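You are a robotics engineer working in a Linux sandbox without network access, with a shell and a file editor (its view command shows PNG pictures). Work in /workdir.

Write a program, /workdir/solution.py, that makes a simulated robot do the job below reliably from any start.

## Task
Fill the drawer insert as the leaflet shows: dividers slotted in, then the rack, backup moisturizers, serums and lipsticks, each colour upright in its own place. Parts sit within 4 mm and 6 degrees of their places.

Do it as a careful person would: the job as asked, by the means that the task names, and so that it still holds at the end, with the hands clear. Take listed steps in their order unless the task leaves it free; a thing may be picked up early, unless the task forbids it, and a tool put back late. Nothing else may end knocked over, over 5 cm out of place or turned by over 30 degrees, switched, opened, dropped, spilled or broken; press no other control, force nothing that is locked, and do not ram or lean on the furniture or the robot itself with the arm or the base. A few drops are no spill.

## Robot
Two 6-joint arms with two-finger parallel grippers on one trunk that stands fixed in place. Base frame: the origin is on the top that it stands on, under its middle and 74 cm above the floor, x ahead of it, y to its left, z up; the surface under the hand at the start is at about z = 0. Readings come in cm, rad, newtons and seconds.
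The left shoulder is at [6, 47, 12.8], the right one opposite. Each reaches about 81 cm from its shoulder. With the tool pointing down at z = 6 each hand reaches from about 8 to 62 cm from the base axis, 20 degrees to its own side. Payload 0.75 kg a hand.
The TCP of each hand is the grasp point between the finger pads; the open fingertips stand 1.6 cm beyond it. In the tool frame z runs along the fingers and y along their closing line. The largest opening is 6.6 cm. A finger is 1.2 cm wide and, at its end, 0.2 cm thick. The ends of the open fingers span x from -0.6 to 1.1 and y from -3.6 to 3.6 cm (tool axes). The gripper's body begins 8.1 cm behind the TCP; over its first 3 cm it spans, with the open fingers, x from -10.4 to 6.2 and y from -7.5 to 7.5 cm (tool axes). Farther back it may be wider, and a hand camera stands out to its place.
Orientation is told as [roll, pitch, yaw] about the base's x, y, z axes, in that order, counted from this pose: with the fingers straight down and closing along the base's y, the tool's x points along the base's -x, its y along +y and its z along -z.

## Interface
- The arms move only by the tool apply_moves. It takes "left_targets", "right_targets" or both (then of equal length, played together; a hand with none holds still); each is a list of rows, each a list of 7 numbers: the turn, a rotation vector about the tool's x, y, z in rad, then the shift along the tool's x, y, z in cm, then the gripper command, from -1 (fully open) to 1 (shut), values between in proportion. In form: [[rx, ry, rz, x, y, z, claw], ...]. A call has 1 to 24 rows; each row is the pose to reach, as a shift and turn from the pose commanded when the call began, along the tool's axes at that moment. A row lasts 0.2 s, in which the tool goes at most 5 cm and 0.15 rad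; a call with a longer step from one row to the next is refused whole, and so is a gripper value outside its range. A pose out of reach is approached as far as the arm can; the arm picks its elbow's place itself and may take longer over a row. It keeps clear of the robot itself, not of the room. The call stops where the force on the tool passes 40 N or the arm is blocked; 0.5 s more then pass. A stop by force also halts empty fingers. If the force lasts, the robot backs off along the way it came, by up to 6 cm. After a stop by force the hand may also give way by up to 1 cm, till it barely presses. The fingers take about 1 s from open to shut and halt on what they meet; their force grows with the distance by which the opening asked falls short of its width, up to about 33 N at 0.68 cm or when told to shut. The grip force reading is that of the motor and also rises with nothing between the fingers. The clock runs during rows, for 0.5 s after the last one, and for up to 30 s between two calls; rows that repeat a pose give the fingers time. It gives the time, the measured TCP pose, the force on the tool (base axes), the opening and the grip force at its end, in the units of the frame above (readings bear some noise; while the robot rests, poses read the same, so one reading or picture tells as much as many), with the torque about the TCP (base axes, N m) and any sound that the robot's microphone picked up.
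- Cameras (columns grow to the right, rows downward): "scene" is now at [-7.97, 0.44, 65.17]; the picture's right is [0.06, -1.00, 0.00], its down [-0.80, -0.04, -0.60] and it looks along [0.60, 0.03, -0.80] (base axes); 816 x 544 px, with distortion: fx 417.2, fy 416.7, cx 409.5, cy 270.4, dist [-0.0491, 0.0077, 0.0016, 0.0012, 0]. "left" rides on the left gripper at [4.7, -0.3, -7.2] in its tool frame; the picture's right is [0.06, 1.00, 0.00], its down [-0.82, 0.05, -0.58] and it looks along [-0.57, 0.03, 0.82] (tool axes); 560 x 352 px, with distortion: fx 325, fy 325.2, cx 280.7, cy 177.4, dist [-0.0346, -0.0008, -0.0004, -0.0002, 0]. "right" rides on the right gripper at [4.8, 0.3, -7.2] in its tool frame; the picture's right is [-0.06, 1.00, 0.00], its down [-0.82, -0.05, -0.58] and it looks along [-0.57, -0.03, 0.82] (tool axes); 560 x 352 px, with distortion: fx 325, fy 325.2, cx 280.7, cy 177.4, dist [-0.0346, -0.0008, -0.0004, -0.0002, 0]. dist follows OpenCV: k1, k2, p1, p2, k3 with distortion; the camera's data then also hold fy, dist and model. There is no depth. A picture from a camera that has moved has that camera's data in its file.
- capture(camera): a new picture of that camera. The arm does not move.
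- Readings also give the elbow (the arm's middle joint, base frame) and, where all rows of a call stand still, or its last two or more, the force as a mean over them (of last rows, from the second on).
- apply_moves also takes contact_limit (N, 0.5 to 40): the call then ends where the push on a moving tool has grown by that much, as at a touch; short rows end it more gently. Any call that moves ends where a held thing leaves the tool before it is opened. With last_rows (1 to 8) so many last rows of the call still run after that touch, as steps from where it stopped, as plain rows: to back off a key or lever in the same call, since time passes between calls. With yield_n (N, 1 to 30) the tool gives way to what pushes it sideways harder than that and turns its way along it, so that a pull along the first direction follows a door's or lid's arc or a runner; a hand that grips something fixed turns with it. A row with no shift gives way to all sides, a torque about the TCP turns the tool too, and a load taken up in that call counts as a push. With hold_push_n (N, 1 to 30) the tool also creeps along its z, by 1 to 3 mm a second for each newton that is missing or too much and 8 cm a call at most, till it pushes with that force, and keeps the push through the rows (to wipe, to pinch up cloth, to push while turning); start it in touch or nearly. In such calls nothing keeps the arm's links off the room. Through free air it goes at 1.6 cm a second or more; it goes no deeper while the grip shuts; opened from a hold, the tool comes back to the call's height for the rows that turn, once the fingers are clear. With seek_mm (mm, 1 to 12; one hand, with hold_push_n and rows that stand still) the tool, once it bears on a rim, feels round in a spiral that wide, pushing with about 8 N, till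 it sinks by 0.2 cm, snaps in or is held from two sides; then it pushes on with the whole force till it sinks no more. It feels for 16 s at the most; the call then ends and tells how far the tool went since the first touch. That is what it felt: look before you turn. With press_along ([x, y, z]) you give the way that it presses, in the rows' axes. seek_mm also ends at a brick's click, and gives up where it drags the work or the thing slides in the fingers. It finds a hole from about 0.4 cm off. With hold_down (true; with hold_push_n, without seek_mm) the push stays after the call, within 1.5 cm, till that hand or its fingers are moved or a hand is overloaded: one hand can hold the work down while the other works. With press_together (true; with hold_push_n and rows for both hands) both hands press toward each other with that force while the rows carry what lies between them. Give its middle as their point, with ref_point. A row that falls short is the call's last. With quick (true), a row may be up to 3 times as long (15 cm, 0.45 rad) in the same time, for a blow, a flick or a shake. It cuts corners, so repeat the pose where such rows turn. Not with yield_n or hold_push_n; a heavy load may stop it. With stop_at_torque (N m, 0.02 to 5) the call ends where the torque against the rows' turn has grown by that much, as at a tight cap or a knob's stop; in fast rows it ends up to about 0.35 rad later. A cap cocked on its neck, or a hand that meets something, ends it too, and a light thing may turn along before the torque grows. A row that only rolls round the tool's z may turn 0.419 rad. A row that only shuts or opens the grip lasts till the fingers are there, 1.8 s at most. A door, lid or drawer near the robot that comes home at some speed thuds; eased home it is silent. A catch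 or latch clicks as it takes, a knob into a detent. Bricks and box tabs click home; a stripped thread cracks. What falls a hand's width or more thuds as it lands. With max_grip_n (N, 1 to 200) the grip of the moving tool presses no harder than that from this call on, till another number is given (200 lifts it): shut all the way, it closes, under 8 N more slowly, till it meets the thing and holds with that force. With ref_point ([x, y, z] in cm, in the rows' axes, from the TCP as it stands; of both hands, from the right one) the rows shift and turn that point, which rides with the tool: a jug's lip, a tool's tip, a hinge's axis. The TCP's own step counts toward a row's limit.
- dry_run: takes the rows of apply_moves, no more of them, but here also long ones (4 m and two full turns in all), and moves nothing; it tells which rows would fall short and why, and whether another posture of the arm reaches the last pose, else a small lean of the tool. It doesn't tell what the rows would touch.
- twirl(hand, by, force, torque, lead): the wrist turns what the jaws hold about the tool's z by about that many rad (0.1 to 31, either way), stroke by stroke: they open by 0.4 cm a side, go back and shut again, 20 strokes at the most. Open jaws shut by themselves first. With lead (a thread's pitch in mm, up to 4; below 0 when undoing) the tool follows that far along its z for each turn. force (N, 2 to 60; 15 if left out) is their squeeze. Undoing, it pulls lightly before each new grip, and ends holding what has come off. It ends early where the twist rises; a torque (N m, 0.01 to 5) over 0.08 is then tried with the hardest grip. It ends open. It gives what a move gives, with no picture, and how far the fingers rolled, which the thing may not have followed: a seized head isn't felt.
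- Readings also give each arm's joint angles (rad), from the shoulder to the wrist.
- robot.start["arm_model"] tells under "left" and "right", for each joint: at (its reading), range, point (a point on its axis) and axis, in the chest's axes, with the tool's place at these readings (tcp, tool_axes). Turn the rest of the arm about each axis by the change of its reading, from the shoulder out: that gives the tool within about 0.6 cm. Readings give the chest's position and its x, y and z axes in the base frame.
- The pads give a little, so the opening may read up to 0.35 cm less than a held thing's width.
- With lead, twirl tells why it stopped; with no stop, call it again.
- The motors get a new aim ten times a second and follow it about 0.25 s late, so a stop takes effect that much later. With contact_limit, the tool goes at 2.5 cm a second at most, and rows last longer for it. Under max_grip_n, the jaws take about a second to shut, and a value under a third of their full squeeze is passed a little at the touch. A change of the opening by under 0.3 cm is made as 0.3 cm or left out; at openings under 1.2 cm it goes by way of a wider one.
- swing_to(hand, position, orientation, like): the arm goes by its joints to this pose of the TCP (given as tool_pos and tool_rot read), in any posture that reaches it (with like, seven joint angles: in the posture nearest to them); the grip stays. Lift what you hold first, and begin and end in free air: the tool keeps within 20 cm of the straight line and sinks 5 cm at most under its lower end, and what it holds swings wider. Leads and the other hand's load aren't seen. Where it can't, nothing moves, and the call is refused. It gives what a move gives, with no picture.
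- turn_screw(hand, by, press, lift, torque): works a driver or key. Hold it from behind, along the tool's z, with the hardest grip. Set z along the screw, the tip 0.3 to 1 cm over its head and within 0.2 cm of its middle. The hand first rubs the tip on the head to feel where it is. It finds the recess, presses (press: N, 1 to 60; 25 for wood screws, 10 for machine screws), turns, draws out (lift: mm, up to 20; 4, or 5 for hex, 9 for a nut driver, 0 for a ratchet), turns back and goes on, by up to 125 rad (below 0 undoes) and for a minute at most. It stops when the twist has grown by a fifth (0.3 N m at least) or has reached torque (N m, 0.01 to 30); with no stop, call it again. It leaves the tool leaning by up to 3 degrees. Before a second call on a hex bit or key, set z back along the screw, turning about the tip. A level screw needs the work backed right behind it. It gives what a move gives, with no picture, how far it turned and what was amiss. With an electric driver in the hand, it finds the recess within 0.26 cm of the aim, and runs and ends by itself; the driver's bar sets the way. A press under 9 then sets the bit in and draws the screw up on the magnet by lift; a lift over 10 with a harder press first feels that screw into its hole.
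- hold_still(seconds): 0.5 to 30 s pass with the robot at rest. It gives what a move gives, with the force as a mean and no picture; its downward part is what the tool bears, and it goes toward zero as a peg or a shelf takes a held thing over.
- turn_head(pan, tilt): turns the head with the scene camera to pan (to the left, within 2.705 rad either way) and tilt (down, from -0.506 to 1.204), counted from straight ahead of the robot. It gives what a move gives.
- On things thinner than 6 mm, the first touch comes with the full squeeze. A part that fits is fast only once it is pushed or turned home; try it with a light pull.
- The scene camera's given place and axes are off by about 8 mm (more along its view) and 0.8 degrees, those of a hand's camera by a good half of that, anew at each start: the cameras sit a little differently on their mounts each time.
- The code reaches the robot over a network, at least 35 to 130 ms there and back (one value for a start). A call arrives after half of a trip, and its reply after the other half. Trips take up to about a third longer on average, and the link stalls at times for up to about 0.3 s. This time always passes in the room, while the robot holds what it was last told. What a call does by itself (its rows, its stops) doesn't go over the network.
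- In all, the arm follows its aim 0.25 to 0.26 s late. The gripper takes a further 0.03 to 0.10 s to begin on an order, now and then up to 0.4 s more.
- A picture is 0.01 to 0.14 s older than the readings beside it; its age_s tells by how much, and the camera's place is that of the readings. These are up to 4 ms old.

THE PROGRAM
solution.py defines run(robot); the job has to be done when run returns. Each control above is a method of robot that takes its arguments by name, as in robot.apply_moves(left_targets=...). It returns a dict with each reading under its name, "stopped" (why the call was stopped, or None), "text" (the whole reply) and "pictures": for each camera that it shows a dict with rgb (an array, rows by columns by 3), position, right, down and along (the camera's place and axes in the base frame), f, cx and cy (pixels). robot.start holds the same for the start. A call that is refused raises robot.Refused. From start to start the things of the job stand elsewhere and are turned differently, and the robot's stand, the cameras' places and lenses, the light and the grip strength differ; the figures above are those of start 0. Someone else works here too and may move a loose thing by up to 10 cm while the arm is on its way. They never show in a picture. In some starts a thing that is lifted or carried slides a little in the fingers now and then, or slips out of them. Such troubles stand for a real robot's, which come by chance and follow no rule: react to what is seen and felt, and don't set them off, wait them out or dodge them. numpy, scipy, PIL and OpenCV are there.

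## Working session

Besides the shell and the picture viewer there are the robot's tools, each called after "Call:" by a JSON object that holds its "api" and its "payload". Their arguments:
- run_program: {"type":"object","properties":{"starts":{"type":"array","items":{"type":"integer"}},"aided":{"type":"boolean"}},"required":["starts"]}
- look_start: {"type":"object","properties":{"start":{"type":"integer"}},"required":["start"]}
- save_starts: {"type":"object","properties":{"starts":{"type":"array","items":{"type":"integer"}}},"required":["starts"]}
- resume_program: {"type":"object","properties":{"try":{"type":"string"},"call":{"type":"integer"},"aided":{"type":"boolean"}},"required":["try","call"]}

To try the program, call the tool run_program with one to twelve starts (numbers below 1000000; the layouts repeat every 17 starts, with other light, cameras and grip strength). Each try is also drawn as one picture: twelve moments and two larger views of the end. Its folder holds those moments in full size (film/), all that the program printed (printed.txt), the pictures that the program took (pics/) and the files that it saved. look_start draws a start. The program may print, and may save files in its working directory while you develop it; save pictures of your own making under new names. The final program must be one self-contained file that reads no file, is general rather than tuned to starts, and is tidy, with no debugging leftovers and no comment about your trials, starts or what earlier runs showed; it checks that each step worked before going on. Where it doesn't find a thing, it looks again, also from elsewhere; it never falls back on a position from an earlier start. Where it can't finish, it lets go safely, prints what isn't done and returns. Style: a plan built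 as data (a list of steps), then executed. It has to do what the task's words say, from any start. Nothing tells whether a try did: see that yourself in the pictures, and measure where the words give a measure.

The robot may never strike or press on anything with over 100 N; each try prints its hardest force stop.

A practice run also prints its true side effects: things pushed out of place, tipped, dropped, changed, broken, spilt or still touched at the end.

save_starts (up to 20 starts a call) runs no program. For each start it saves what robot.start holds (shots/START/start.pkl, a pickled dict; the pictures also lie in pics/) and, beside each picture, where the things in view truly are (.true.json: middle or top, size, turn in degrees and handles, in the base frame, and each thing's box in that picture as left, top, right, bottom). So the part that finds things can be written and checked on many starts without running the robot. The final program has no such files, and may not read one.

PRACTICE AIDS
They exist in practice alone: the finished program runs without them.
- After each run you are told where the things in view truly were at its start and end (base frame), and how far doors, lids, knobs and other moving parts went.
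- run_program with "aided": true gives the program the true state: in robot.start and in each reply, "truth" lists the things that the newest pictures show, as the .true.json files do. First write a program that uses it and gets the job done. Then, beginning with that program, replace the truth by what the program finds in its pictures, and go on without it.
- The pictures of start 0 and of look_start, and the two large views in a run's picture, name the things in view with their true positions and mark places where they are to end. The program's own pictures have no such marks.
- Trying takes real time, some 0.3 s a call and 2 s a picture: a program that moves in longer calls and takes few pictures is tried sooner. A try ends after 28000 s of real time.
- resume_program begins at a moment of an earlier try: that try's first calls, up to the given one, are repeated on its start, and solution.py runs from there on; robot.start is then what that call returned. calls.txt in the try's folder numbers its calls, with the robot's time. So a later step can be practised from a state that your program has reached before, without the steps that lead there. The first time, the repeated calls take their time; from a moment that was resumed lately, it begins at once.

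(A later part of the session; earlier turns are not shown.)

```bash
cd /workdir; cat src/d_vision.py src/e_finding.py
```

```text
# ----------------------------------------------------------------------------
# Pictures, and fitting the models' edges to them
# ----------------------------------------------------------------------------


def told_pose(picture):
    return squared(pose(picture['position'], np.array([picture[k] for k in ('right', 'down', 'along')], float).T))


class View:
    """A picture, the frame from which it was taken, and how the arms stood then."""

    def __init__(self, picture, frame, camera=None, postures=None):
        self.frame, self.camera, self.postures = frame, camera, postures
        self.rgb = np.asarray(picture['rgb'], np.float32)
        self.smooth = cv2.GaussianBlur(self.rgb, (0, 0), 0.6)
        self.size = np.array(self.rgb.shape[1::-1])
        self.focal = np.array([picture['f'], picture.get('fy', picture['f'])], float)
        self.centre = np.array([picture['cx'], picture['cy']], float)
        self.dist = np.array(picture.get('dist', np.zeros(5)), float)

    @property
    def T(self):
        return self.frame.T

    def _bend(self, xy):
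        k1, k2, p1, p2, k3 = self.dist
        x, y = xy[..., 0], xy[..., 1]
        r2 = np.minimum(x * x + y * y, 3.0)
        k = 1 + r2 * (k1 + r2 * (k2 + r2 * k3))
        return np.stack([x * k + 2 * p1 * x * y + p2 * (r2 + 2 * x * x),
                         y * k + p1 * (r2 + 2 * y * y) + 2 * p2 * x * y], -1)

    def project(self, points):
        """Pixels and depths of points of the base frame."""
        c = apply(inverse(self.T), points)
        z = c[..., 2]
        return self._bend(c[..., :2] / np.maximum(z, 0.3)[..., None]) * self.focal + self.centre, z

    def rays(self, pixels):
        want = (np.asarray(pixels, float) - self.centre) / self.focal
        xy = want.copy()
        for _ in range(6):
            xy += want - self._bend(xy)
        return unit(np.concatenate([xy, np.ones_like(xy[..., :1])], -1)) @ self.T[:3, :3].T

    def shows(self, pixels, depth, margin=3):
        return (depth > 1) & np.all((pixels > margin) & (pixels < self.size - 1 - margin), -1)

    def sample(self, pixels, image=None):
        image = self.smooth if image is None else image
        flat = np.asarray(pixels, np.float32).reshape(-1, 2)
        count = len(flat)
        flat = np.concatenate([flat, np.zeros((512 - count % 512, 2), np.float32)]).reshape(-1, 512, 2)
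        out = cv2.remap(image, flat, None, cv2.INTER_LINEAR, borderMode=cv2.BORDER_REPLICATE)
        return out.reshape((-1,) + image.shape[2:])[:count].reshape(np.shape(pixels)[:-1] + image.shape[2:])


HOLLOW_TRUST = 0.5


class Edges:
    """Points on the visible edges of a thing, each with the steps in the picture that may be it."""

    CHOICES = 4

    def __init__(self, view, thing, scene, step=5.0):
        self.view, self.thing = view, thing
        eye = view.T[:3, 3]
        points, tangents = thing.shape.outline(apply(inverse(thing.T), eye))
        pixels, depth = view.project(apply(thing.T, points))
        along = view.project(apply(thing.T, points + tangents))[0] - pixels
        length = np.linalg.norm(along, axis=1)
        keep = view.shows(pixels, depth) & (length > 0.25 * np.linalg.norm(tangents, axis=1) * view.focal[0] / np.maximum(depth, 1))
        keep &= np.diff(np.floor(np.cumsum(np.where(keep, np.minimum(length / step, 1), 0))), prepend=0) > 0
        index = np.flatnonzero(keep)
        pixels, across = pixels[index], unit(along[index]) @ [[0, 1.0], [-1.0, 0]]
        to_point = apply(thing.T, points[index]) - eye
        reach = np.linalg.norm(to_point, axis=1)
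        rays = np.concatenate([unit(to_point), view.rays(pixels - 1.3 * across), view.rays(pixels + 1.3 * across)])
        t, material, normal, _ = (np.split(x, 3) for x in cast(scene, eye, rays))
        differs = (material[1] != material[2]) | (np.sum(normal[1] * normal[2], 1) < 0.7)
        drop = np.minimum(t[1], 500) - np.minimum(t[2], 500)
        drop = np.sign(drop) * (np.abs(drop) > 1.0 + 0.02 * reach)
        keep = (t[0] > reach - 0.06) & (differs | (drop != 0))
        tone = [TONES[material[k]] + np.outer(SIDE_SHADE * (np.maximum(normal[k][:, 2], 0) - 1), [1, 0, 0]) for k in (1, 2)]
        self.index, self.across = index[keep], across[keep]
        self.points = points[self.index]
        self.sides = np.stack([material[1], material[2]], 1)[keep]
        self.change = (tone[1] - tone[0] + np.outer(drop * DROP_SHADE, [1, 0, 0]))[keep]
        self.leeway = (TONE_SPREADS[material[1]] ** 2 + TONE_SPREADS[material[2]] ** 2)[keep]
        self.trust = np.where(t[1] + t[2] < 2 * reach, HOLLOW_TRUST, 1.0)[keep]
        self.leeway[:, 0] += 0.03 * (np.sum((normal[1] - normal[2]) ** 2, 1) + np.abs(drop))[keep]

    def __len__(self):
        return len(self.points)

    def search(self, reach):
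        """Finds the steps within reach pixels and how much each looks like the expected one."""
        view, n = self.view, len(self)
        pixels = view.project(apply(self.thing.T, self.points))[0]
        s = np.arange(-reach - 3, reach + 3.1, 0.5)
        line = pixels[:, None] + s[:, None] * self.across[:, None]
        along = (self.across @ [[0, 1.0], [-1.0, 0]])[:, None]
        profile = sum(view.sample(line + k * along) for k in (-2, -1, 0, 1, 2)) / 5
        slope = np.linalg.norm(profile[:, 7:-5] - profile[:, 5:-7], axis=2)
        tone = tones(profile)
        change = tone[:, 12:] - tone[:, :-12]
        change[..., 0] = tone[:, 10:-2, 0] - tone[:, 2:-10, 0]
        leeway = self.leeway[:, None] + (0.25 * self.change[:, None]) ** 2
        miss = np.sum((change - self.change[:, None]) ** 2 / leeway, 2)
        strength = np.sum((change / TONE_NOISE) ** 2, 2)
        rival = cv2.dilate(slope, np.ones((1, 13), np.uint8))
        crisp = slope - 0.5 * cv2.blur(slope, (13, 1))
        crisp = np.maximum(crisp, 0) ** 2
        weight = (1 + miss / 6) ** -3 * strength / (strength + 9) * crisp / (crisp + 6 + (0.2 * rival) ** 2)
        before, at, after = slope[:, :-2], slope[:, 1:-1], slope[:, 2:]
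        peak = (at > before) & (at >= after) & view.shows(line[:, 7:-7], 9.0, 1)
        weight = np.where(peak, weight[:, 1:-1], 0)
        place = s[7:-7] + 0.25 * np.clip((before - after) / np.minimum(before - 2 * at + after, -1e-6), -1, 1)
        best = np.argsort(-weight, 1)[:, :self.CHOICES + reach // 8]
        self.weight = np.take_along_axis(weight, best, 1)
        self.found = np.take_along_axis(place, best, 1) + np.sum(pixels * self.across, 1)[:, None]

    def misses(self):
        """The distances from the points to the steps found."""
        pixels = self.view.project(apply(self.thing.T, self.points))[0]
        return (self.found - np.sum(pixels * self.across, 1)[:, None]) * self.trust[:, None]

    def slopes(self):
        """How far the points move across their edges with a nudge of the thing, and of the camera."""
        T = self.thing.T
        world = apply(T, self.points)
        pixels = self.view.project(world + np.r_[np.zeros((1, 3)), np.eye(3) * 0.01][:, None])[0]
        level = np.sum(pixels * self.across, 2)
        grad = (level[1:] - level[0]).T / 0.01 * self.trust[:, None]
        return np.c_[grad, np.cross(world - T[:3, 3], grad)], -np.c_[grad, np.cross(world - self.view.T[:3, 3], grad)]

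    def support(self, width=1.0):
        """For each point, how well the picture bears it out (0 to 1)."""
        near = np.exp(-0.5 * (self.misses() / width) ** 2)
        return np.max(np.minimum(self.weight * 4, 1) * near, 1)


EDGE_NOISE = 0.9
OUTLIER = 0.02
# Points of one thing err together, so all of them tell no more than this many independent ones.
POINTS_WORTH = 120


class Steps:
    """The steps found near all edge points, as a linear problem in unknowns of unit variance."""

    def __init__(self, miss, weight, worth, J, mean):
        self.miss, self.weight, self.worth, self.J, self.mean = miss, weight, worth, J, mean

    def settle(self, x, width):
        """Robust least squares in which each point leans on the steps near it."""
        for w in np.r_[np.geomspace(width, 0.8, 7), 0.7, 0.7]:
            r = self.miss - (self.J @ x)[:, None]
            p = self.weight * np.exp(-0.5 * (r / w) ** 2)
            p *= self.worth[:, None] / (p.sum(1, keepdims=True) + OUTLIER)
            noise = max(w, EDGE_NOISE) ** 2
            H = (self.J * p.sum(1)[:, None]).T @ self.J / noise + np.eye(len(x))
            x = x + np.linalg.solve(H, self.J.T @ np.sum(p * r, 1) / noise + self.mean - x)
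        return x, H

    def merits(self, tries, width, skip=1):
        r = self.miss[::skip, :, None] - (self.J[::skip] @ tries.T)[:, None]
        p = np.sum(self.weight[::skip, :, None] * np.exp(-0.5 * (r / width) ** 2), 1)
        return 0.5 * skip * self.worth[::skip] @ np.log1p(p / OUTLIER) - 0.5 * np.sum((tries - self.mean) ** 2, 1)

    def solve(self, doubt, share, random):
        """The best of many starts, for points that may be off by doubt pixels."""
        size = len(self.mean)
        starts, width = [np.zeros(size)], float(np.clip(doubt, 1.2, 3.0))
        if doubt <= 1.2:
            return self.settle(starts[0], width)
        tries = random.normal(size=(int(min(1500, 60 * doubt)), size)) * share
        width = max(1.5, 0.3 * doubt)
        order = np.argsort(-self.merits(tries, width, max(1, len(self.J) // 300)))
        starts += list(tries[order[:int(min(12, 3 + doubt))]])
        results = []
        for _ in range(3):
            results += [self.settle(x, width) for x in starts]
            x, H = results[int(np.argmax(self.merits(np.array([r[0] for r in results]), 0.8)))]
            results, width = [(x, H)], min(width, 2.0)
            loose = np.eye(size) + (H - np.eye(size)) * min(0.1, 0.6 / self.worth.sum())
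            starts = x + random.normal(size=(8, size)) @ np.linalg.cholesky(np.linalg.inv(loose)).T
        return x, H


class Fit:
    """Corrects the beliefs so that the edges of things lie on the edges in pictures.

    pairs lists (view, thing) to match; scene(view) gives the placed shapes that may hide them.
    With a seed, the fit begins at a pose drawn from the beliefs and not at the likeliest one."""

    def __init__(self, beliefs, pairs, scene, rounds=3, seed=0, step=5.0):
        frames = list(dict.fromkeys(f for view, thing in pairs for f in (view.frame, thing)))
        used = np.flatnonzero(np.any([f.jacobian() for f in frames], (0, 1)))
        values, vectors = np.linalg.eigh(beliefs.cov[np.ix_(used, used)])
        values, vectors = values[values > 1e-11], vectors[:, values > 1e-11]
        to_states = beliefs.cov[:, used] @ vectors / np.sqrt(values)
        random = np.random.default_rng(seed)
        self.moved, H = random.normal(size=len(values)) * (seed > 0), np.eye(len(values))
        beliefs.correct(to_states @ self.moved)
        for turn in range(rounds):
            shapes = {view: scene(view) for view in dict(pairs)}
            self.nudges = {f: f.jacobian() @ to_states for f in frames}
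            self.edges = [e for e in (Edges(view, thing, shapes[view], step) for view, thing in pairs) if len(e)]
            if not self.edges:
                break
            doubts = [np.sqrt(np.percentile(np.sum(self._slopes(e) ** 2, 1), 80)) * 0.3 ** turn for e in self.edges]
            for e, doubt in zip(self.edges, doubts):
                e.search(int(np.clip(3 * doubt + 3, 4, 70)))
            x, H = self.steps().solve(max(doubts), 0.4 ** turn, random)
            self.moved += x
            beliefs.correct(to_states @ x)
        beliefs.cov -= to_states @ (np.eye(len(H)) - np.linalg.inv(H)) @ to_states.T

    def _slopes(self, edges):
        by_thing, by_camera = edges.slopes()
        return by_thing @ self.nudges[edges.thing] + by_camera @ self.nudges[edges.view.frame]

    def steps(self):
        most = max(e.weight.shape[1] for e in self.edges)

        def stack(rows):
            return np.concatenate([np.pad(r, ((0, 0), (0, most - r.shape[1]))) for r in rows])

        worth = np.concatenate([np.full(len(e), POINTS_WORTH / (POINTS_WORTH + len(e))) for e in self.edges])
        return Steps(stack(e.misses() for e in self.edges), stack(e.weight for e in self.edges), worth,
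                     np.concatenate([self._slopes(e) for e in self.edges]), -self.moved)

    def support(self, thing=None, view=None):
        """How well the pictures bear out the edges (0 to 1), and how many points were looked at."""
        each = [e.support() for e in self.edges if thing in (None, e.thing) and view in (None, e.view)]
        each = np.concatenate(each + [np.zeros(0)])
        return each.sum() / max(len(each), 1), len(each)


# ----------------------------------------------------------------------------
# Finding things by their colours and shapes
# ----------------------------------------------------------------------------

GROUNDS = (MATERIAL['table'], MATERIAL['mat'])
DEEPEST_SHADE = 0.8


class Evidence:
    """How much more the pixels of a view look like a material than like what is known to be there."""

    STEP, MOST = 2, 2.5

    def __init__(self, view, scene):
        self.view, self.eye = view, view.T[:3, 3]
        tone = tones(view.smooth[::self.STEP, ::self.STEP])
        self.grid = tone.shape[:2]
        self.rays = view.rays(np.indices(self.grid)[::-1].reshape(2, -1).T * self.STEP)
        self.depth, self.material, _, self.owner = cast(scene, self.eye, self.rays)
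        self.tone = self._relit(tone.reshape(-1, 3))
        self.likeness = self._likeness(self.tone)
        self.best, self._gains = self.likeness.max(0), {}
        self.grounds = GROUNDS if MATERIAL['mat'] in self.material else GROUNDS[:1]
        self._explain()

    def _relit(self, tone):
        """Takes out the colour cast, the uneven light and the shadows, as the table and the mat show them."""
        ground = np.isin(self.material, GROUNDS + (MATERIAL['wood'],))
        miss = tone - TONES[self.material]
        some = miss[ground][::max(1, ground.sum() // 400)] if ground.any() else miss[:1]
        crowd = np.exp(-0.5 * np.sum(((some[:, None] - some) / [0.4, 0.04, 0.03]) ** 2, 2))
        light = np.average(some, 0, crowd[np.argmax(crowd.sum(1))])
        miss -= light
        bare = ground * np.exp(-0.5 * np.sum((miss / TONE_SPREADS[self.material])[:, 1:] ** 2, 1))
        level = np.zeros(len(tone))
        for size, brighter, darker in ((31, 0.3, 0.45), (9, 0.12, 0.3)):
            rest = miss[:, 0] - level
            weight = bare * np.exp(-0.5 * (rest / np.where(rest > 0, brighter, darker)) ** 2)
            total, count = (cv2.blur(cv2.blur(np.float32(x).reshape(self.grid), (size, size)), (size, size)).ravel()
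                            for x in (weight * rest, weight))
            level += total / (count + 0.05)
        return np.float32(tone - light - np.outer(level, [1, 0, 0]))

    @staticmethod
    def _likeness(tone):
        """The log density of each pixel's tones for each material."""
        shade = np.outer(~np.isin(np.arange(len(TONES)), GROUNDS), [0.4 * SIDE_SHADE, 0, 0])
        centre, scale = TONES - shade, np.hypot(TONE_SPREADS, shade)
        terms = np.float32(np.c_[np.ones_like(centre), -2 * centre, centre ** 2] / np.tile(scale, 3) ** 2)
        miss = terms @ np.c_[tone ** 2, tone, np.ones_like(tone)].T
        density = (1 + miss / 12) ** -7.5 / np.float32(np.prod(scale, 1))[:, None]
        return np.log(density + 0.3 * density[MATERIAL['unknown']] + 0.3)

    def _explain(self):
        self.known = np.full(len(self.rays), -np.inf, np.float32)
        for material in np.unique(self.material):
            size = 9 if material in (MATERIAL['robot'], MATERIAL['unknown']) else 3
            near = cv2.dilate(np.uint8(self.material == material).reshape(self.grid), np.ones((size, size))).ravel() > 0
            like = self.likeness[list(self.grounds) if material in GROUNDS else [material]].max(0)
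            if material not in GROUNDS:
                like = np.where((like > self.best - self.MOST) | (material == MATERIAL['unknown']), self.best, like)
            np.maximum(self.known, like, out=self.known, where=near)
        self._gains = {}

    def add(self, placed):
        depth, material, _, _ = cast([placed], self.eye, self.rays)
        closer = depth < self.depth
        self.depth[closer], self.material[closer] = depth[closer], material[closer]
        self._explain()

    def gain(self, material):
        """Little is lost where it may be in the shade or bear a white label; nothing is gained where another fits better."""
        if material not in self._gains:
            like, miss = self.likeness[material], self.tone - TONES[material]
            shade = np.clip(-miss[:, 0], 0, DEEPEST_SHADE)
            miss += np.outer(shade, [1, 0.4 * TONES[material, 1], 0.4 * TONES[material, 2]])
            least = np.clip(0.5 * (3 - np.sum((miss / TONE_SPREADS[material]) ** 2, 1)), -self.MOST, -0.1)
            least[self.likeness[MATERIAL['rubber']] > self.best - 1.0] = -0.1
            self._gains[material] = np.float32(np.clip(like - self.known, least, np.maximum(like - self.best + self.MOST, 0)))
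        return self._gains[material]

    def _gain_at(self, materials, at):
        gain = np.zeros(at.shape, np.float32)
        for material in np.unique(materials):
            gain[..., materials == material] = self.gain(material)[at[..., materials == material]]
        return gain

    def rough(self, points, materials):
        """The mean gain at the points of each of many guesses."""
        pixels, depth = self.view.project(points)
        column, row = np.moveaxis(np.clip(np.rint(pixels / self.STEP), 0, np.array(self.grid[::-1]) - 1).astype(int), -1, 0)
        at = row * self.grid[1] + column
        seen = self.view.shows(pixels, depth, 0) & (np.linalg.norm(points - self.eye, axis=-1) < self.depth[at] + 1.0)
        return np.mean(self._gain_at(materials, at) * seen, 1)

    def exact(self, placed):
        """The gain over the part of a shape that is in sight, and that part's area (cm2)."""
        depth, material, _, _ = cast([placed], self.eye, self.rays)
        at = np.flatnonzero(depth < self.depth + 0.3)
        area = (depth[at] * self.STEP / self.view.focal[0]) ** 2 * (self.rays[at] @ self.view.T[:3, 2]) ** 3
        return np.array([area @ self._gain_at(material[at], at), area.sum()])

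    def agreement(self, index):
        """The share of the pixels of the scene's shape with this index that look like it, and their number."""
        at = np.flatnonzero(self.owner == index)
        bare = self.likeness[np.ix_(GROUNDS, at)].max(0)
        alike = self.likeness[self.material[at], at] > np.maximum(bare, self.best[at] - self.MOST)
        return alike.sum() / max(len(at), 1), len(at)


class Search:
    """The poses at which a shape at rest explains the most. Guesses are rows of x, y and yaw."""

    def __init__(self, shape, kind, evidences, ground, random):
        self.shape, self.kind, self.evidences, self.ground, self.random = shape, kind, evidences, ground, random
        self.points, self.materials = shape.filling(int(np.clip(50 * shape.radius, 300, 2000)), random)
        self.main = np.bincount(self.materials).argmax()
        self.poses = [T for stance in kind.stances for T in self._best(stance)]
        self.poses.sort(key=lambda T: -self.score(T)[0])

    def score(self, T):
        return sum(e.exact(Placed(self.shape, T)) for e in self.evidences)

    def _spread(self, stance, guesses, points):
        """Where points of the shape lie for each guess."""
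        local = (points - self.shape.middle) @ stance.R.T
        c, s = np.cos(guesses[:, 2:]), np.sin(guesses[:, 2:])
        level = self.ground(guesses[:, :2])[:, None] + stance.lift + (stance.R @ self.shape.middle)[2]
        return np.stack([guesses[:, :1] + c * local[..., 0] - s * local[..., 1],
                         guesses[:, 1:2] + s * local[..., 0] + c * local[..., 1], level + local[..., 2]], -1)

    def _seeds(self, stance, evidence, count):
        """Guesses that put some point of the shape on a pixel of its main colour."""
        gain = cv2.blur(evidence.gain(self.main).reshape(evidence.grid), (3, 2)).ravel()
        weight = np.maximum(gain, 0) ** 2 * np.isin(evidence.material, GROUNDS + (MATERIAL['wood'],)) + 1e-9
        rays = evidence.rays[self.random.choice(len(gain), count, p=weight / weight.sum())]
        points = self.random.choice(self.points[self.materials == self.main], count)[:, None]
        guesses = np.c_[np.zeros((count, 2)), self.random.uniform(-np.pi, np.pi, count)]
        for _ in range(2):
            at = self._spread(stance, guesses, points)[:, 0]
            reach = (at[:, 2:] - evidence.eye[2]) / np.minimum(rays[:, 2:], -0.05)
            guesses[:, :2] += (evidence.eye + reach * rays - at)[:, :2]
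        return guesses

    def _rough(self, stance, guesses, count):
        points = self._spread(stance, guesses, self.points[:count])
        inside = np.all((points[..., :2] > WORK_AREA[0]) & (points[..., :2] < WORK_AREA[1]), (1, 2))
        return np.where(inside, sum(e.rough(points, self.materials[:count]) for e in self.evidences), -np.inf)

    def _distinct(self, stance, guesses, merits, count, apart):
        chosen, turns = [], self.kind.turns if stance is UPRIGHT else 1
        for _ in range(count):
            best = int(np.argmax(merits))
            if chosen and merits[best] == -np.inf:
                break
            chosen.append(guesses[best])
            gap = guesses - guesses[best]
            merits = np.where((np.hypot(gap[:, 0], gap[:, 1]) < apart) & (np.abs(wrap(gap[:, 2] * turns)) < 0.6), -np.inf, merits)
        return np.array(chosen)

    def _improved(self, stance, guesses, share, count):
        """Tries random steps along the shape's own axes, and keeps the best for each guess."""
        extent = np.abs(stance.R @ (self.shape.high - self.shape.low))[:2]
        steps = self.random.normal(size=(len(guesses), 24, 3)) * share * np.r_[extent + 3, (extent.min() + 3) / self.shape.radius]
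        steps *= np.eye(4, 3, dtype=bool)[np.arange(24) % 4] | (np.arange(24)[:, None] % 4 == 3)
        steps *= 0.15 ** self.random.random((len(guesses), 24, 1))
        steps[:, 0] = 0
        c, s = np.cos(guesses[:, 2:]), np.sin(guesses[:, 2:])
        along, across, turn = np.moveaxis(steps, -1, 0)
        tries = guesses[:, None] + np.stack([c * along - s * across, s * along + c * across, turn], -1)
        merits = self._rough(stance, tries.reshape(-1, 3), count).reshape(len(guesses), -1)
        return tries[np.arange(len(guesses)), merits.argmax(1)], merits.max(1)

    def twins(self, T):
        """Poses that are easily taken for this one: turned end for end, or moved on by one hole."""
        if MATERIAL['hole'] in self.materials:
            return [T @ pose((s * HOLE_PITCH, 0, 0)) for s in (1, -1)]
        if T[2, 2] < 0.5:
            pivot = pose(apply(T, (0, 0, self.points[self.materials == self.main, 2].max() / 2)))
            return [pivot @ pose(R=rot_z(np.pi)) @ inverse(pivot) @ T]
        return [T @ pose(R=rot_z(np.pi))] if self.kind.turns == 1 else []

    def _best(self, stance):
        few, apart = len(self.points) // 5, min(0.5 * self.shape.radius, 2.5)
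        guesses = np.concatenate([self._seeds(stance, e, 1500 // len(self.evidences)) for e in self.evidences])
        merits = self._rough(stance, guesses, few)
        for kept, count, shares in ((16, few, (0.5, 0.5, 0.4, 0.3, 0.2)), (4, len(self.points), (0.3, 0.3, 0.2, 0.2, 0.1, 0.1))):
            guesses = self._distinct(stance, guesses, merits, kept, apart)
            for share in shares:
                guesses, merits = self._improved(stance, guesses, share, count)
        guesses = self._distinct(stance, guesses, merits, 3, 0.6 * apart)
        origins = self._spread(stance, guesses, np.zeros((1, 3)))[:, 0]
        return [pose(p, rot_z(yaw) @ stance.R) for p, yaw in zip(origins, guesses[:, 2])]
```

```bash
cd /workdir; cat src/f_hand.py src/g_arm.py src/h_world.py
```

```text
# ----------------------------------------------------------------------------
# The robot's build
# ----------------------------------------------------------------------------

SHOULDERS = {'left': np.array([6.0, 47.0, 12.8]), 'right': np.array([6.0, -47.0, 12.8])}
UPPER_ARM, FOREARM, WRIST = np.array([5.955, 0.0, 30.0]), 30.0, 19.975
JOINT_LOW = np.array([-3.0, -1.7, 0.45, -2.95, 0.25, -3.0])
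JOINT_HIGH = np.array([3.0, 1.17, 3.0, 2.95, 2.12, 3.0])
FULL_GAP = 6.6


def links(side, q):
    """The frames of the upper arm, the forearm and the tool."""
    upper = pose(SHOULDERS[side], rot_z(q[0]) @ rot_y(q[1]))
    fore = upper @ pose(UPPER_ARM, rot_y(q[2]) @ rot_z(q[3]))
    R = rot_y(q[4]) @ rot_z(q[5])
    return upper, fore, fore @ pose(FOREARM * UP + WRIST * R[:, 2], R)


def forward(side, q):
    return links(side, q)[2]


def joint_nudges(side, q):
    """How each joint nudges the tool."""
    upper, fore, tool = links(side, q)
    wrist = apply(fore, FOREARM * UP)
    axes = np.array([UP, upper[:3, 1], upper[:3, 1], fore[:3, 2], fore[:3, 1], tool[:3, 2]])
    pivots = np.array([upper[:3, 3], upper[:3, 3], fore[:3, 3], wrist, wrist, wrist])
    return np.r_[np.cross(axes, tool[:3, 3] - pivots).T, axes.T]


def backward(side, T):
    """The joint angles for a tool pose; the arm is stretched out where it is too far."""
    w = T[:3, 3] - WRIST * T[:3, 2] - SHOULDERS[side]
    upper, crook = norm(UPPER_ARM), np.arctan2(UPPER_ARM[0], UPPER_ARM[2])
    bend = np.arccos(np.clip((w @ w - upper ** 2 - FOREARM ** 2) / (2 * upper * FOREARM), -1, 1))
    lean = np.arctan2(np.hypot(w[0], w[1]), w[2]) - np.arctan2(FOREARM * np.sin(bend), upper + FOREARM * np.cos(bend))
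    M = (rot_z(heading(w)) @ rot_y(lean + bend)).T @ T[:3, :3]
    return np.array([heading(w), lean - crook, bend + crook, heading(M[:, 2]),
                     np.arccos(np.clip(M[2, 2], -1, 1)), np.arctan2(M[2, 1], -M[2, 0])])


def leeway(q):
    """The least distance of a joint from its limit."""
    return float(np.min(np.minimum(q - JOINT_LOW, JOINT_HIGH - q)))


def read_pose(reply, side):
    roll, pitch, yaw = reply[side + '_tool_rot']
    return pose(reply[side + '_tool_pos'], rot_z(yaw) @ rot_y(pitch) @ rot_x(roll) @ TOOL_DOWN)


class Joints(Frame):
    """The end of an arm. Its state is what the joints' readings are off by; its parent is the arm's foot."""

    def __init__(self, foot, side, doubt):
        super().__init__(foot.beliefs, foot, np.zeros(6), doubt)
        self.side, self.q, self._cached = side, np.zeros(6), ((None,) * 3, None)

    def at(self, q):
        return self.parent.T @ shifted(forward(self.side, q + self.local), -SHOULDERS[self.side])

    def solve(self, T):
        return backward(self.side, shifted(inverse(self.parent.T) @ T, SHOULDERS[self.side])) - self.local

    @property
    def T(self):
        state = self.q, self.local, self.parent.local
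        if any(now is not then for now, then in zip(state, self._cached[0])):
            self._cached = state, self.at(self.q)
        return self._cached[1]

    def correct(self, change):
        self.local = self.local + change

    def jacobian(self):
        J = self._inherited(self.parent)[0]
        J[:, self.slot] = joint_nudges(self.side, self.q + self.local)
        return J


# A finger in its own frame, whose origin is the inner middle of its tip; and the rest of the hand.
TIP = pose((0.54, 0.0, 1.55), rot_y(0.037))
FINGERS = {s: Shape(block('robot', (-0.51, 0.51), (0.0, s * 0.06), (0.0, -6.4), (-2.6, 1.965), (s * 0.652, s * 3.19)))
           for s in (1, -1)}
KNUCKLES = {s: Shape(block('robot', (-2.7, 2.2), (s * 0.6, s * 3.0), (-6.0, -7.0), (-3.2, 2.7), (s * 0.7, s * 3.0)),
                     block('robot', (-3.2, 2.7), (s * 0.7, s * 3.0), (-7.0, -8.4)),
                     block('robot', (-2.5, 2.0), (s * 0.7, s * 3.0), (-8.4, -10.0))) for s in (1, -1)}
PALM = Shape(block('robot', (-3.0, 3.0), (-7.5, 7.5), (-8.1, -11.2)),
             block('robot', (-3.2, 3.2), (-3.2, 3.2), (-11.2, -23.0)),
             block('robot', (4.0, 6.2), (-1.0, 1.0), (-7.4, -9.4)),
             block('robot', (-11.8, -6.2), (-2.6, 2.6), (-9.0, -14.5)))
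LIMBS = (Shape(cone('robot', (-3.0, 32.0), 3.6)), Shape(cone('robot', (-3.0, 33.0), 3.4)))


def finger_pose(sign, gap):
    return shifted(TIP, (0, sign * gap / 2, 0))


def arm_parts(side, q, tool, gap):
    """The placed shapes of an arm."""
    parts = [Placed(PALM, tool)] + [Placed(*limb) for limb in zip(LIMBS, links(side, q))]
    return parts + [Placed(shapes[s], tool @ finger_pose(s, gap)) for shapes in (FINGERS, KNUCKLES) for s in (1, -1)]


def hand_skin(gap):
    """Points all over the hand, in the tool's frame."""
    parts = [apply(finger_pose(s, gap), shapes[s].skin(spacing))
             for shapes, spacing in ((FINGERS, 0.45), (KNUCKLES, 1.0)) for s in (1, -1)]
    return np.concatenate(parts + [PALM.skin(1.2)])
# ----------------------------------------------------------------------------
# Moving an arm
# ----------------------------------------------------------------------------

FOOT_DOUBT = spread((0.55, 0.3, 0.15), (0.003, 0.005, 0.007))
JOINT_DOUBT = spread((0.009, 0.007, 0.006), (0.04, 0.03, 0.045))
FLEX_DOUBT = spread(0.1, 0.004)
FLEX_REACH = 1.0
MOUNT_DOUBT = spread((0.35, 0.35, 0.45), 0.006)

# Friction: how far a joint's aim has to lead it, upward and downward.
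LEAD_UP = np.array([0.003, 0.006, 0.008, 0.002, 0.004, 0.003])
LEAD_DOWN = np.array([-0.003, -0.02, -0.006, -0.002, -0.005, -0.003])
LEAD_REST = (LEAD_UP + LEAD_DOWN) / 2
STILL = 0.002
# Coming from here, each joint has taken up its friction in the way that it does on the way down.
RUN_UP = np.array([0.01, -0.035, -0.02, 0.01, 0.055, 0.012])
ROWS_PER_CALL, ROW_SHIFT, ROW_TURN = 24, 4.0, 0.12


class Trouble(Exception):
    """Something didn't go as planned; the step may be tried again."""


class Arm:
    def __init__(self, robot, beliefs, side):
        self.robot, self.side, self.sign = robot, side, np.sign(SHOULDERS[side][1])
        self.joints = Joints(Frame(beliefs, None, pose(SHOULDERS[side]), FOOT_DOUBT), side, JOINT_DOUBT)
        self.tool = Frame(beliefs, self.joints, doubt=FLEX_DOUBT)
        mount = inverse(read_pose(robot.start, side)) @ told_pose(robot.start['pictures'][side])
        self.camera = Frame(beliefs, self.tool, mount, MOUNT_DOUBT)
        self.fingers = {s: Frame(beliefs, self.tool, shape=shape) for s, shape in FINGERS.items()}
        self.read(robot.start)
        self.aim, self.sag, self.claw, self.load = self.q, np.zeros(6), -1.0, None

    @property
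    def q(self):
        return self.joints.q

    def read(self, reply):
        for frame in self.camera.beliefs.frames:
            if frame.parent is self.camera:
                frame.attach(None)
        q = backward(self.side, read_pose(reply, self.side))
        kept = np.exp(-norm(q - self.q) / FLEX_REACH)
        self.tool.local = nudged(pose(), kept * offset(self.tool.local, pose()))
        self.tool.fade(kept, FLEX_DOUBT)
        self.joints.q = q
        self.gap, self.force = reply[self.side + '_finger_gap'], np.array(reply[self.side + '_ft_force'])
        for s, finger in self.fingers.items():
            finger.local = finger_pose(s, self.gap)

    def tool_at(self, q):
        """Where the tool truly is at these joint readings."""
        return self.joints.at(q) @ self.tool.local

    def solve(self, T):
        """The joint readings at which the tool truly is at T."""
        return self.joints.solve(T @ inverse(self.tool.local))

    def parts(self, q=None, gap=None):
        q = self.q if q is None else q
        return arm_parts(self.side, q + self.joints.local, self.tool_at(q), self.gap if gap is None else gap)

    def skin(self, q, gap=None, whole=False):
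        """Points on the hand and the forearm, or on the whole arm."""
        upper, fore, _ = links(self.side, q + self.joints.local)
        parts = [apply(self.tool_at(q), hand_skin(self.gap if gap is None else gap)), apply(fore, LIMBS[1].skin(2.0))]
        return np.concatenate(parts + [apply(upper, LIMBS[0].skin(2.0))] * whole)

    def _send(self, aims, **options):
        """Plays joint aims as rows, in as few calls as the limits allow. Returns why it stopped early."""
        aims = list(aims)
        while aims:
            start, rows = inverse(forward(self.side, self.aim)), []
            while aims and len(rows) < ROWS_PER_CALL and (not rows or norm(rows[-1][:3]) < 2.2):
                step = offset(forward(self.side, aims[0]), forward(self.side, self.aim))
                share = 1 / np.ceil(max(norm(step[:3]) / ROW_SHIFT, norm(step[3:]) / ROW_TURN, 1))
                self.aim = aims.pop(0) if share == 1 else self.aim + share * (aims[0] - self.aim)
                T = start @ forward(self.side, self.aim)
                rows.append(np.r_[rot_log(T[:3, :3]), T[:3, 3], self.claw].tolist())
            reply = self.robot.apply_moves(**{self.side + '_targets': rows}, **options)
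            self.read(reply)
            note('move', self.side, len(rows), self.aim, self.q, self.gap, self.force, reply['stopped'], reply['text'])  #DBG
            short = norm(offset(forward(self.side, self.aim), forward(self.side, self.q))[:3]) > 3.0
            if reply['stopped'] or short:
                self.aim = self.q if reply['stopped'] else self.aim
                return reply['stopped'] or 'the arm fell short'
        return None

    def follow(self, path, **options):
        """Follows a path of joint readings, with the aims leading by the joints' friction and sag."""
        aims, anchor, lead = [], self.q.copy(), LEAD_REST.copy()
        for q in path:
            change = q - anchor
            pull = np.clip(change / STILL, -1, 1)
            moving = np.abs(pull) == 1
            lead = np.where(moving | (np.abs(lead - LEAD_REST) < (LEAD_UP - LEAD_REST) * 0.999),
                            LEAD_REST + pull * (LEAD_UP - LEAD_REST), lead)
            anchor = np.where(moving, q, anchor)
            aims.append(q + lead + self.sag)
        stopped = self._send(aims, **options)
        if stopped:
            raise Trouble(f'the {self.side} arm was stopped: {stopped}')

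    def approach(self, T, learn):
        """Comes down to a pose in free air, always in the same way; a share of the miss is put down to sag."""
        q = self.solve(T)
        self.follow(self.sweep(q + RUN_UP) + [q + share * RUN_UP for share in (1.0, 0.7, 0.45, 0.25, 0.1, 0.0)])
        self.sag = np.clip(self.sag + learn * (q - self.q), -0.03, 0.03)

    def line(self, T, pace=2.5, start=None):
        """A straight, eased path of the tool, at about pace cm a row."""
        start = self.tool.T if start is None else start
        step = offset(T, start)
        count = int(np.ceil(max(norm(step[:3]), 25 * norm(step[3:])) / pace + 0.5))
        return [self.solve(nudged(start, step * t)) for t in eased(count)]

    def sweep(self, q, start=None):
        """An eased path by the joints."""
        start = self.q if start is None else start
        poses = [forward(self.side, start + t * (q - start)) for t in np.linspace(0, 1, 7)]
        steps = np.array([offset(b, a) for a, b in zip(poses, poses[1:])])
        length = np.sum(np.maximum(np.linalg.norm(steps[:, :3], axis=1) / ROW_SHIFT, np.linalg.norm(steps[:, 3:], axis=1) / ROW_TURN))
        return [start + t * (q - start) for t in eased(int(1.15 * length + 2.5))]

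    def set_gap(self, gap, **options):
        self.claw = float(np.clip(1 - 2 * gap / FULL_GAP, -1, 1))
        self._send([self.aim] * 2, **options)


def eased(count):
    """Shares of a way, in steps that grow at first and shrink at last."""
    speed = np.minimum(np.minimum(np.arange(count) + 1, count - np.arange(count)), 3)
    return np.cumsum(speed) / speed.sum()


# ----------------------------------------------------------------------------
# The world as the robot believes it to be
# ----------------------------------------------------------------------------

HEAD_DOUBT = spread(0.9, 0.013)
SHOT_DOUBT = spread(0.025, 0.001)
SHOTS_KEPT = 20

Match = namedtuple('Match', 'merit support count gain T beliefs')


class Thing(Frame):
    def __init__(self, beliefs, name, kind):
        super().__init__(beliefs, shape=KINDS[kind].build(name))
        self.name, self.kind, self.found, self.placed = name, kind, False, False

    @property
    def middle(self):
        return apply(self.T, self.shape.middle)

    def put(self, T):
        """Takes another pose, with the same doubt."""
        self.local = squared(self.local @ inverse(self.T) @ T)


class World:
    def __init__(self, robot):
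        self.robot, self.beliefs, self.random = robot, Beliefs(), np.random.default_rng(0)
        self.arms = {side: Arm(robot, self.beliefs, side) for side in SHOULDERS}
        self.things = {name: Thing(self.beliefs, name, kind) for name, kind in INVENTORY}
        self.mat, self.insert, self.rack = (self.things[name] for name in ('mat', 'insert', 'rack'))
        self.head, self.unexplored, self.room = Frame(self.beliefs), True, pose((36.0, 0.0, 0.0))
        self.shots = [Frame(self.beliefs) for _ in range(SHOTS_KEPT)]

    def other(self, arm):
        return next(other for other in self.arms.values() if other is not arm)

    def known(self, without=()):
        return [thing for thing in self.things.values() if thing.found and thing not in without]

    def of_kind(self, kind):
        return [thing for thing in self.things.values() if thing.kind == kind]

    def skins(self, without=()):
        """Points all over the things that rest on the table or the mat."""
        things = self.known([self.mat, *without, *(arm.load for arm in self.arms.values())])
        return np.concatenate([apply(t.T, t.shape.skin(0.25)) for t in things] + [[(0.0, 0.0, -9.0)]])

    def ground(self, xy):
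        """The height of the table, the mat or the insert's floor at these places."""
        level = np.zeros(len(xy))
        for thing, half, height in ((self.mat, MAT_HALF, MAT_HEIGHT), (self.insert, INNER, FLOOR)):
            if thing.found:
                T = thing.T
                level[np.all(np.abs((xy - T[:2, 3]) @ T[:2, :2]) < half, 1)] = T[2, 3] + height
        return level

    @property
    def wall(self):
        return self.room[1, 3] + WALL

    def fixtures(self):
        return [Placed(shape, self.room) for shape in FURNITURE] + [Placed(shape, pose()) for shape in FEET]

    def aim_head(self, pan, tilt):
        self.robot.turn_head(pan=pan, tilt=tilt)
        self.robot.hold_still(seconds=0.5)
        self.head.reset(told_pose(self.robot.capture(camera='scene')['pictures']['scene']), HEAD_DOUBT)

    def look(self, *cameras):
        views = []
        for camera in cameras:
            picture = self.robot.capture(camera=camera)['pictures'][camera]
            note('PIC', camera, '-')  #DBG
            self.shots.append(self.shots.pop(0))
            self.shots[-1].reset(pose(), SHOT_DOUBT, self.arms[camera].camera if camera in self.arms else self.head)
            views.append(View(picture, self.shots[-1], camera, {side: (arm.q, arm.gap) for side, arm in self.arms.items()}))
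        return views

    def scene(self, view, without=()):
        """The placed shapes that a view shows: the things first."""
        shapes = [Placed(thing.shape, thing.T) for thing in self.known(without)]
        shapes += [Placed(TABLE, self.room)] + self.fixtures()
        for side, (q, gap) in view.postures.items():
            arm = self.arms[side]
            tool = view.T @ inverse(arm.camera.local) if side == view.camera else arm.tool_at(q)
            shapes += arm_parts(side, q + arm.joints.local, tool, gap)
        return shapes

    def fit(self, views, things, rounds=3, tries=1):
        """Fits things to views; of several tries the best is kept."""
        pairs, before, results = list(product(views, things)), self.beliefs.save(), []
        for seed in range(tries):
            self.beliefs.restore(before)
            fit = Fit(self.beliefs, pairs, self.scene, rounds, seed)
            results.append((fit.support()[0], fit, self.beliefs.save()))
        _, fit, after = max(results, key=lambda result: result[0])
        self.beliefs.restore(after)
        return fit

    def weigh(self, views, thing, others, guesses):
        """Fits a thing from each guess (pose, doubt) and keeps the first, unless another is clearly better.

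        Returns its edges' support and their count."""
        before, results = self.beliefs.save(), []
        for T, doubt in guesses:
            self.beliefs.restore(before)
            thing.put(T)
            thing.loosen(doubt)
            fit = self.fit(views, dict.fromkeys([thing, *others]))
            support, count = fit.support(thing)
            note('WATCH', thing.name, '/'.join('%.2f(%d)' % fit.support(thing, v) for v in views), 'all %.2f' % fit.support()[0], 'moved', norm(fit.moved))  #DBG
            results.append(((support - 0.3 - 0.03 * bool(results)) * count, support, count, self.beliefs.save()))
        _, support, count, after = max(results, key=lambda result: result[0])
        self.beliefs.restore(after)
        return support, count

    def support(self, views, thing, step=3.0):
        """For points on a thing's visible edges, how well the views bear them out where the thing is believed to be."""
        each = [np.zeros(0)]
        for edges in (Edges(view, thing, self.scene(view), step) for view in views):
            if len(edges):
                edges.search(4)
                each.append(edges.support())
        return np.concatenate(each)

    def check_way_round(self, thing, views):
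        """Turns a thing end for end, if its edges fit better so."""
        as_it_is, merits = thing.local, []
        choices = [as_it_is, as_it_is @ pose(R=rot_z(np.pi))]
        for thing.local in choices:
            merits.append(np.sum(self.support(views, thing, 1.0) - 0.45))
        note('SEARCH', 'WAY', thing.name, np.round(merits, 1))  #DBG
        thing.local = choices[int(np.argmax(merits))]

    def _rest_doubt(self, thing, T, propped):
        """How far a thing may be from a guess: if it lies level, or if it is propped up."""
        corners, size = apply(T, thing.shape.skin(2.0))[:, :2], thing.shape.radius
        yaw, tilt = min(0.25, 0.8 / size), min(0.25, 0.4 * (1 + propped) / size)
        if propped or thing is self.insert or np.ptp(self.ground(np.r_[corners + 0.4, corners - 0.4])) > 0.1:
            doubt = spread(0.4, (tilt, tilt, yaw))
        else:
            doubt = spread((0.4, 0.4, 0.03), (0.004, 0.004, yaw))
        if thing.kind == 'rack' and not propped:
            doubt[:3, :3] += np.outer(T[:3, 0], T[:3, 0]) * (0.3 * HOLE_PITCH) ** 2
        return doubt

    def fit_mat(self, views, T):
        """The mat's edges are rounded, so they aren't allowed to correct the cameras."""
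        before, self.mat.found = self.beliefs.save(), True
        self.mat.reset(T, spread((0.8, 2.5, 0.0), (0.0, 0.0, 0.02)))
        support = self.fit(views, [self.mat], 4).support()[0]
        T = self.mat.T
        self.beliefs.restore(before)
        self.mat.reset(T, spread(0.0, 0.0))
        self.mat.found, self.room = support > 0.15, pose(T[:3, 3])
        note('SEARCH', 'mat', T[:2, 3], support)  #DBG

    def _search_holder(self, holder, views, evidences):
        """A holder is easiest to find together with its dividers."""
        bare, holder.shape = holder.shape, holder_shape(HOLDERS[holder.kind], filled=True)
        self._search(holder, views, evidences)
        holder.shape = bare

    def _free_slots(self, thing):
        slots = [self.things[name].T @ pose((0, y, 0)) for name, holder in HOLDERS.items()
                 if holder.holds == thing.kind and self.things[name].found for y in holder.slots]
        return [T for T in slots if all(norm(other.T[:3, 3] - T[:3, 3]) > 1.5 for other in self.of_kind(thing.kind) if other.found)]

    def _search(self, thing, views, evidences):
        """Looks for one thing. Of the likely poses, the one whose colours and edges fit best is taken."""
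        search = Search(thing.shape, KINDS[thing.kind], evidences, self.ground, self.random)
        before, results, taken = self.beliefs.save(), [], cKDTree(self.skins([thing]))

        def attempt(T, propped=False, expected=False):
            self.beliefs.restore(before)
            doubt = self._rest_doubt(thing, T, propped)
            thing.reset(T, doubt)
            support, count = self.fit(views, [thing]).support()
            thing.unpin(T, doubt)
            gain, area = search.score(thing.T)
            if np.mean(taken.query(apply(thing.T, thing.shape.skin(1.0)), distance_upper_bound=0.4)[0] < 0.4) > 0.4:
                support = gain = 0.0
            elif expected and norm(offset(thing.T, T)[:3]) < 0.8:
                gain = max(gain, 0.2 * area)
            merit = 0.3 * gain + (support - 0.3) * count * np.clip(0.4 + 3 * gain / max(area, 1.0), 0.0, 1.0)
            note('ATTEMPT', thing.name, apply(T, thing.shape.middle), thing.middle, thing.T[2, 2], heading(thing.T[:3, 0] + thing.T[:3, 2]), support, count, gain)  #DBG
            results.append(Match(merit - propped * (0.04 * abs(merit) + 6), support, count, gain / max(area, 1.0), thing.T, self.beliefs.save()))
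            results.sort(key=lambda match: -match.merit)

        least = 0.5 * search.score(search.poses[0])[0]
        thing.found = True
        for T in self._free_slots(thing):
            attempt(T, expected=True)
        for T in search.poses[:1] + [T for T in search.poses[1:4] if search.score(T)[0] >= least]:
            attempt(T)
        for T in search.twins(results[0].T):
            attempt(T)
        if results[0].support < 0.55 and thing is not self.insert:
            attempt(results[0].T, propped=True)
        best = results[0]
        thing.found = best.count >= 12 and best.gain > 0.02 and best.support + 0.25 * min(best.gain, 1.0) > 0.6
        self.beliefs.restore(best.beliefs if thing.found else before)
        note('SEARCH', thing.name, thing.found, thing.middle, f'tilt {np.degrees(angle_between(thing.T[:3, 2], UP)):.0f} sup {best.support:.2f} n {best.count} gain {best.gain:.2f}', np.round([r[0] for r in results]))  #DBG

    def find(self, things, views):
        """Looks for things all over the table. Returns those that weren't found."""
        for thing in things:
            thing.found = False
        evidences = None
        for thing in things:
            evidences = evidences or [Evidence(view, self.scene(view)) for view in views]
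            if thing is self.mat:
                self.fit_mat(views, Search(thing.shape, KINDS['mat'], evidences, self.ground, self.random).poses[0])
            elif thing.kind in HOLDERS:
                self._search_holder(thing, views, evidences)
            else:
                self._search(thing, views, evidences)
            if thing in (self.mat, self.insert):
                evidences = None
            elif thing.found:
                for evidence in evidences:
                    evidence.add(Placed(thing.shape, thing.T))
        return [thing for thing in things if not thing.found]
```

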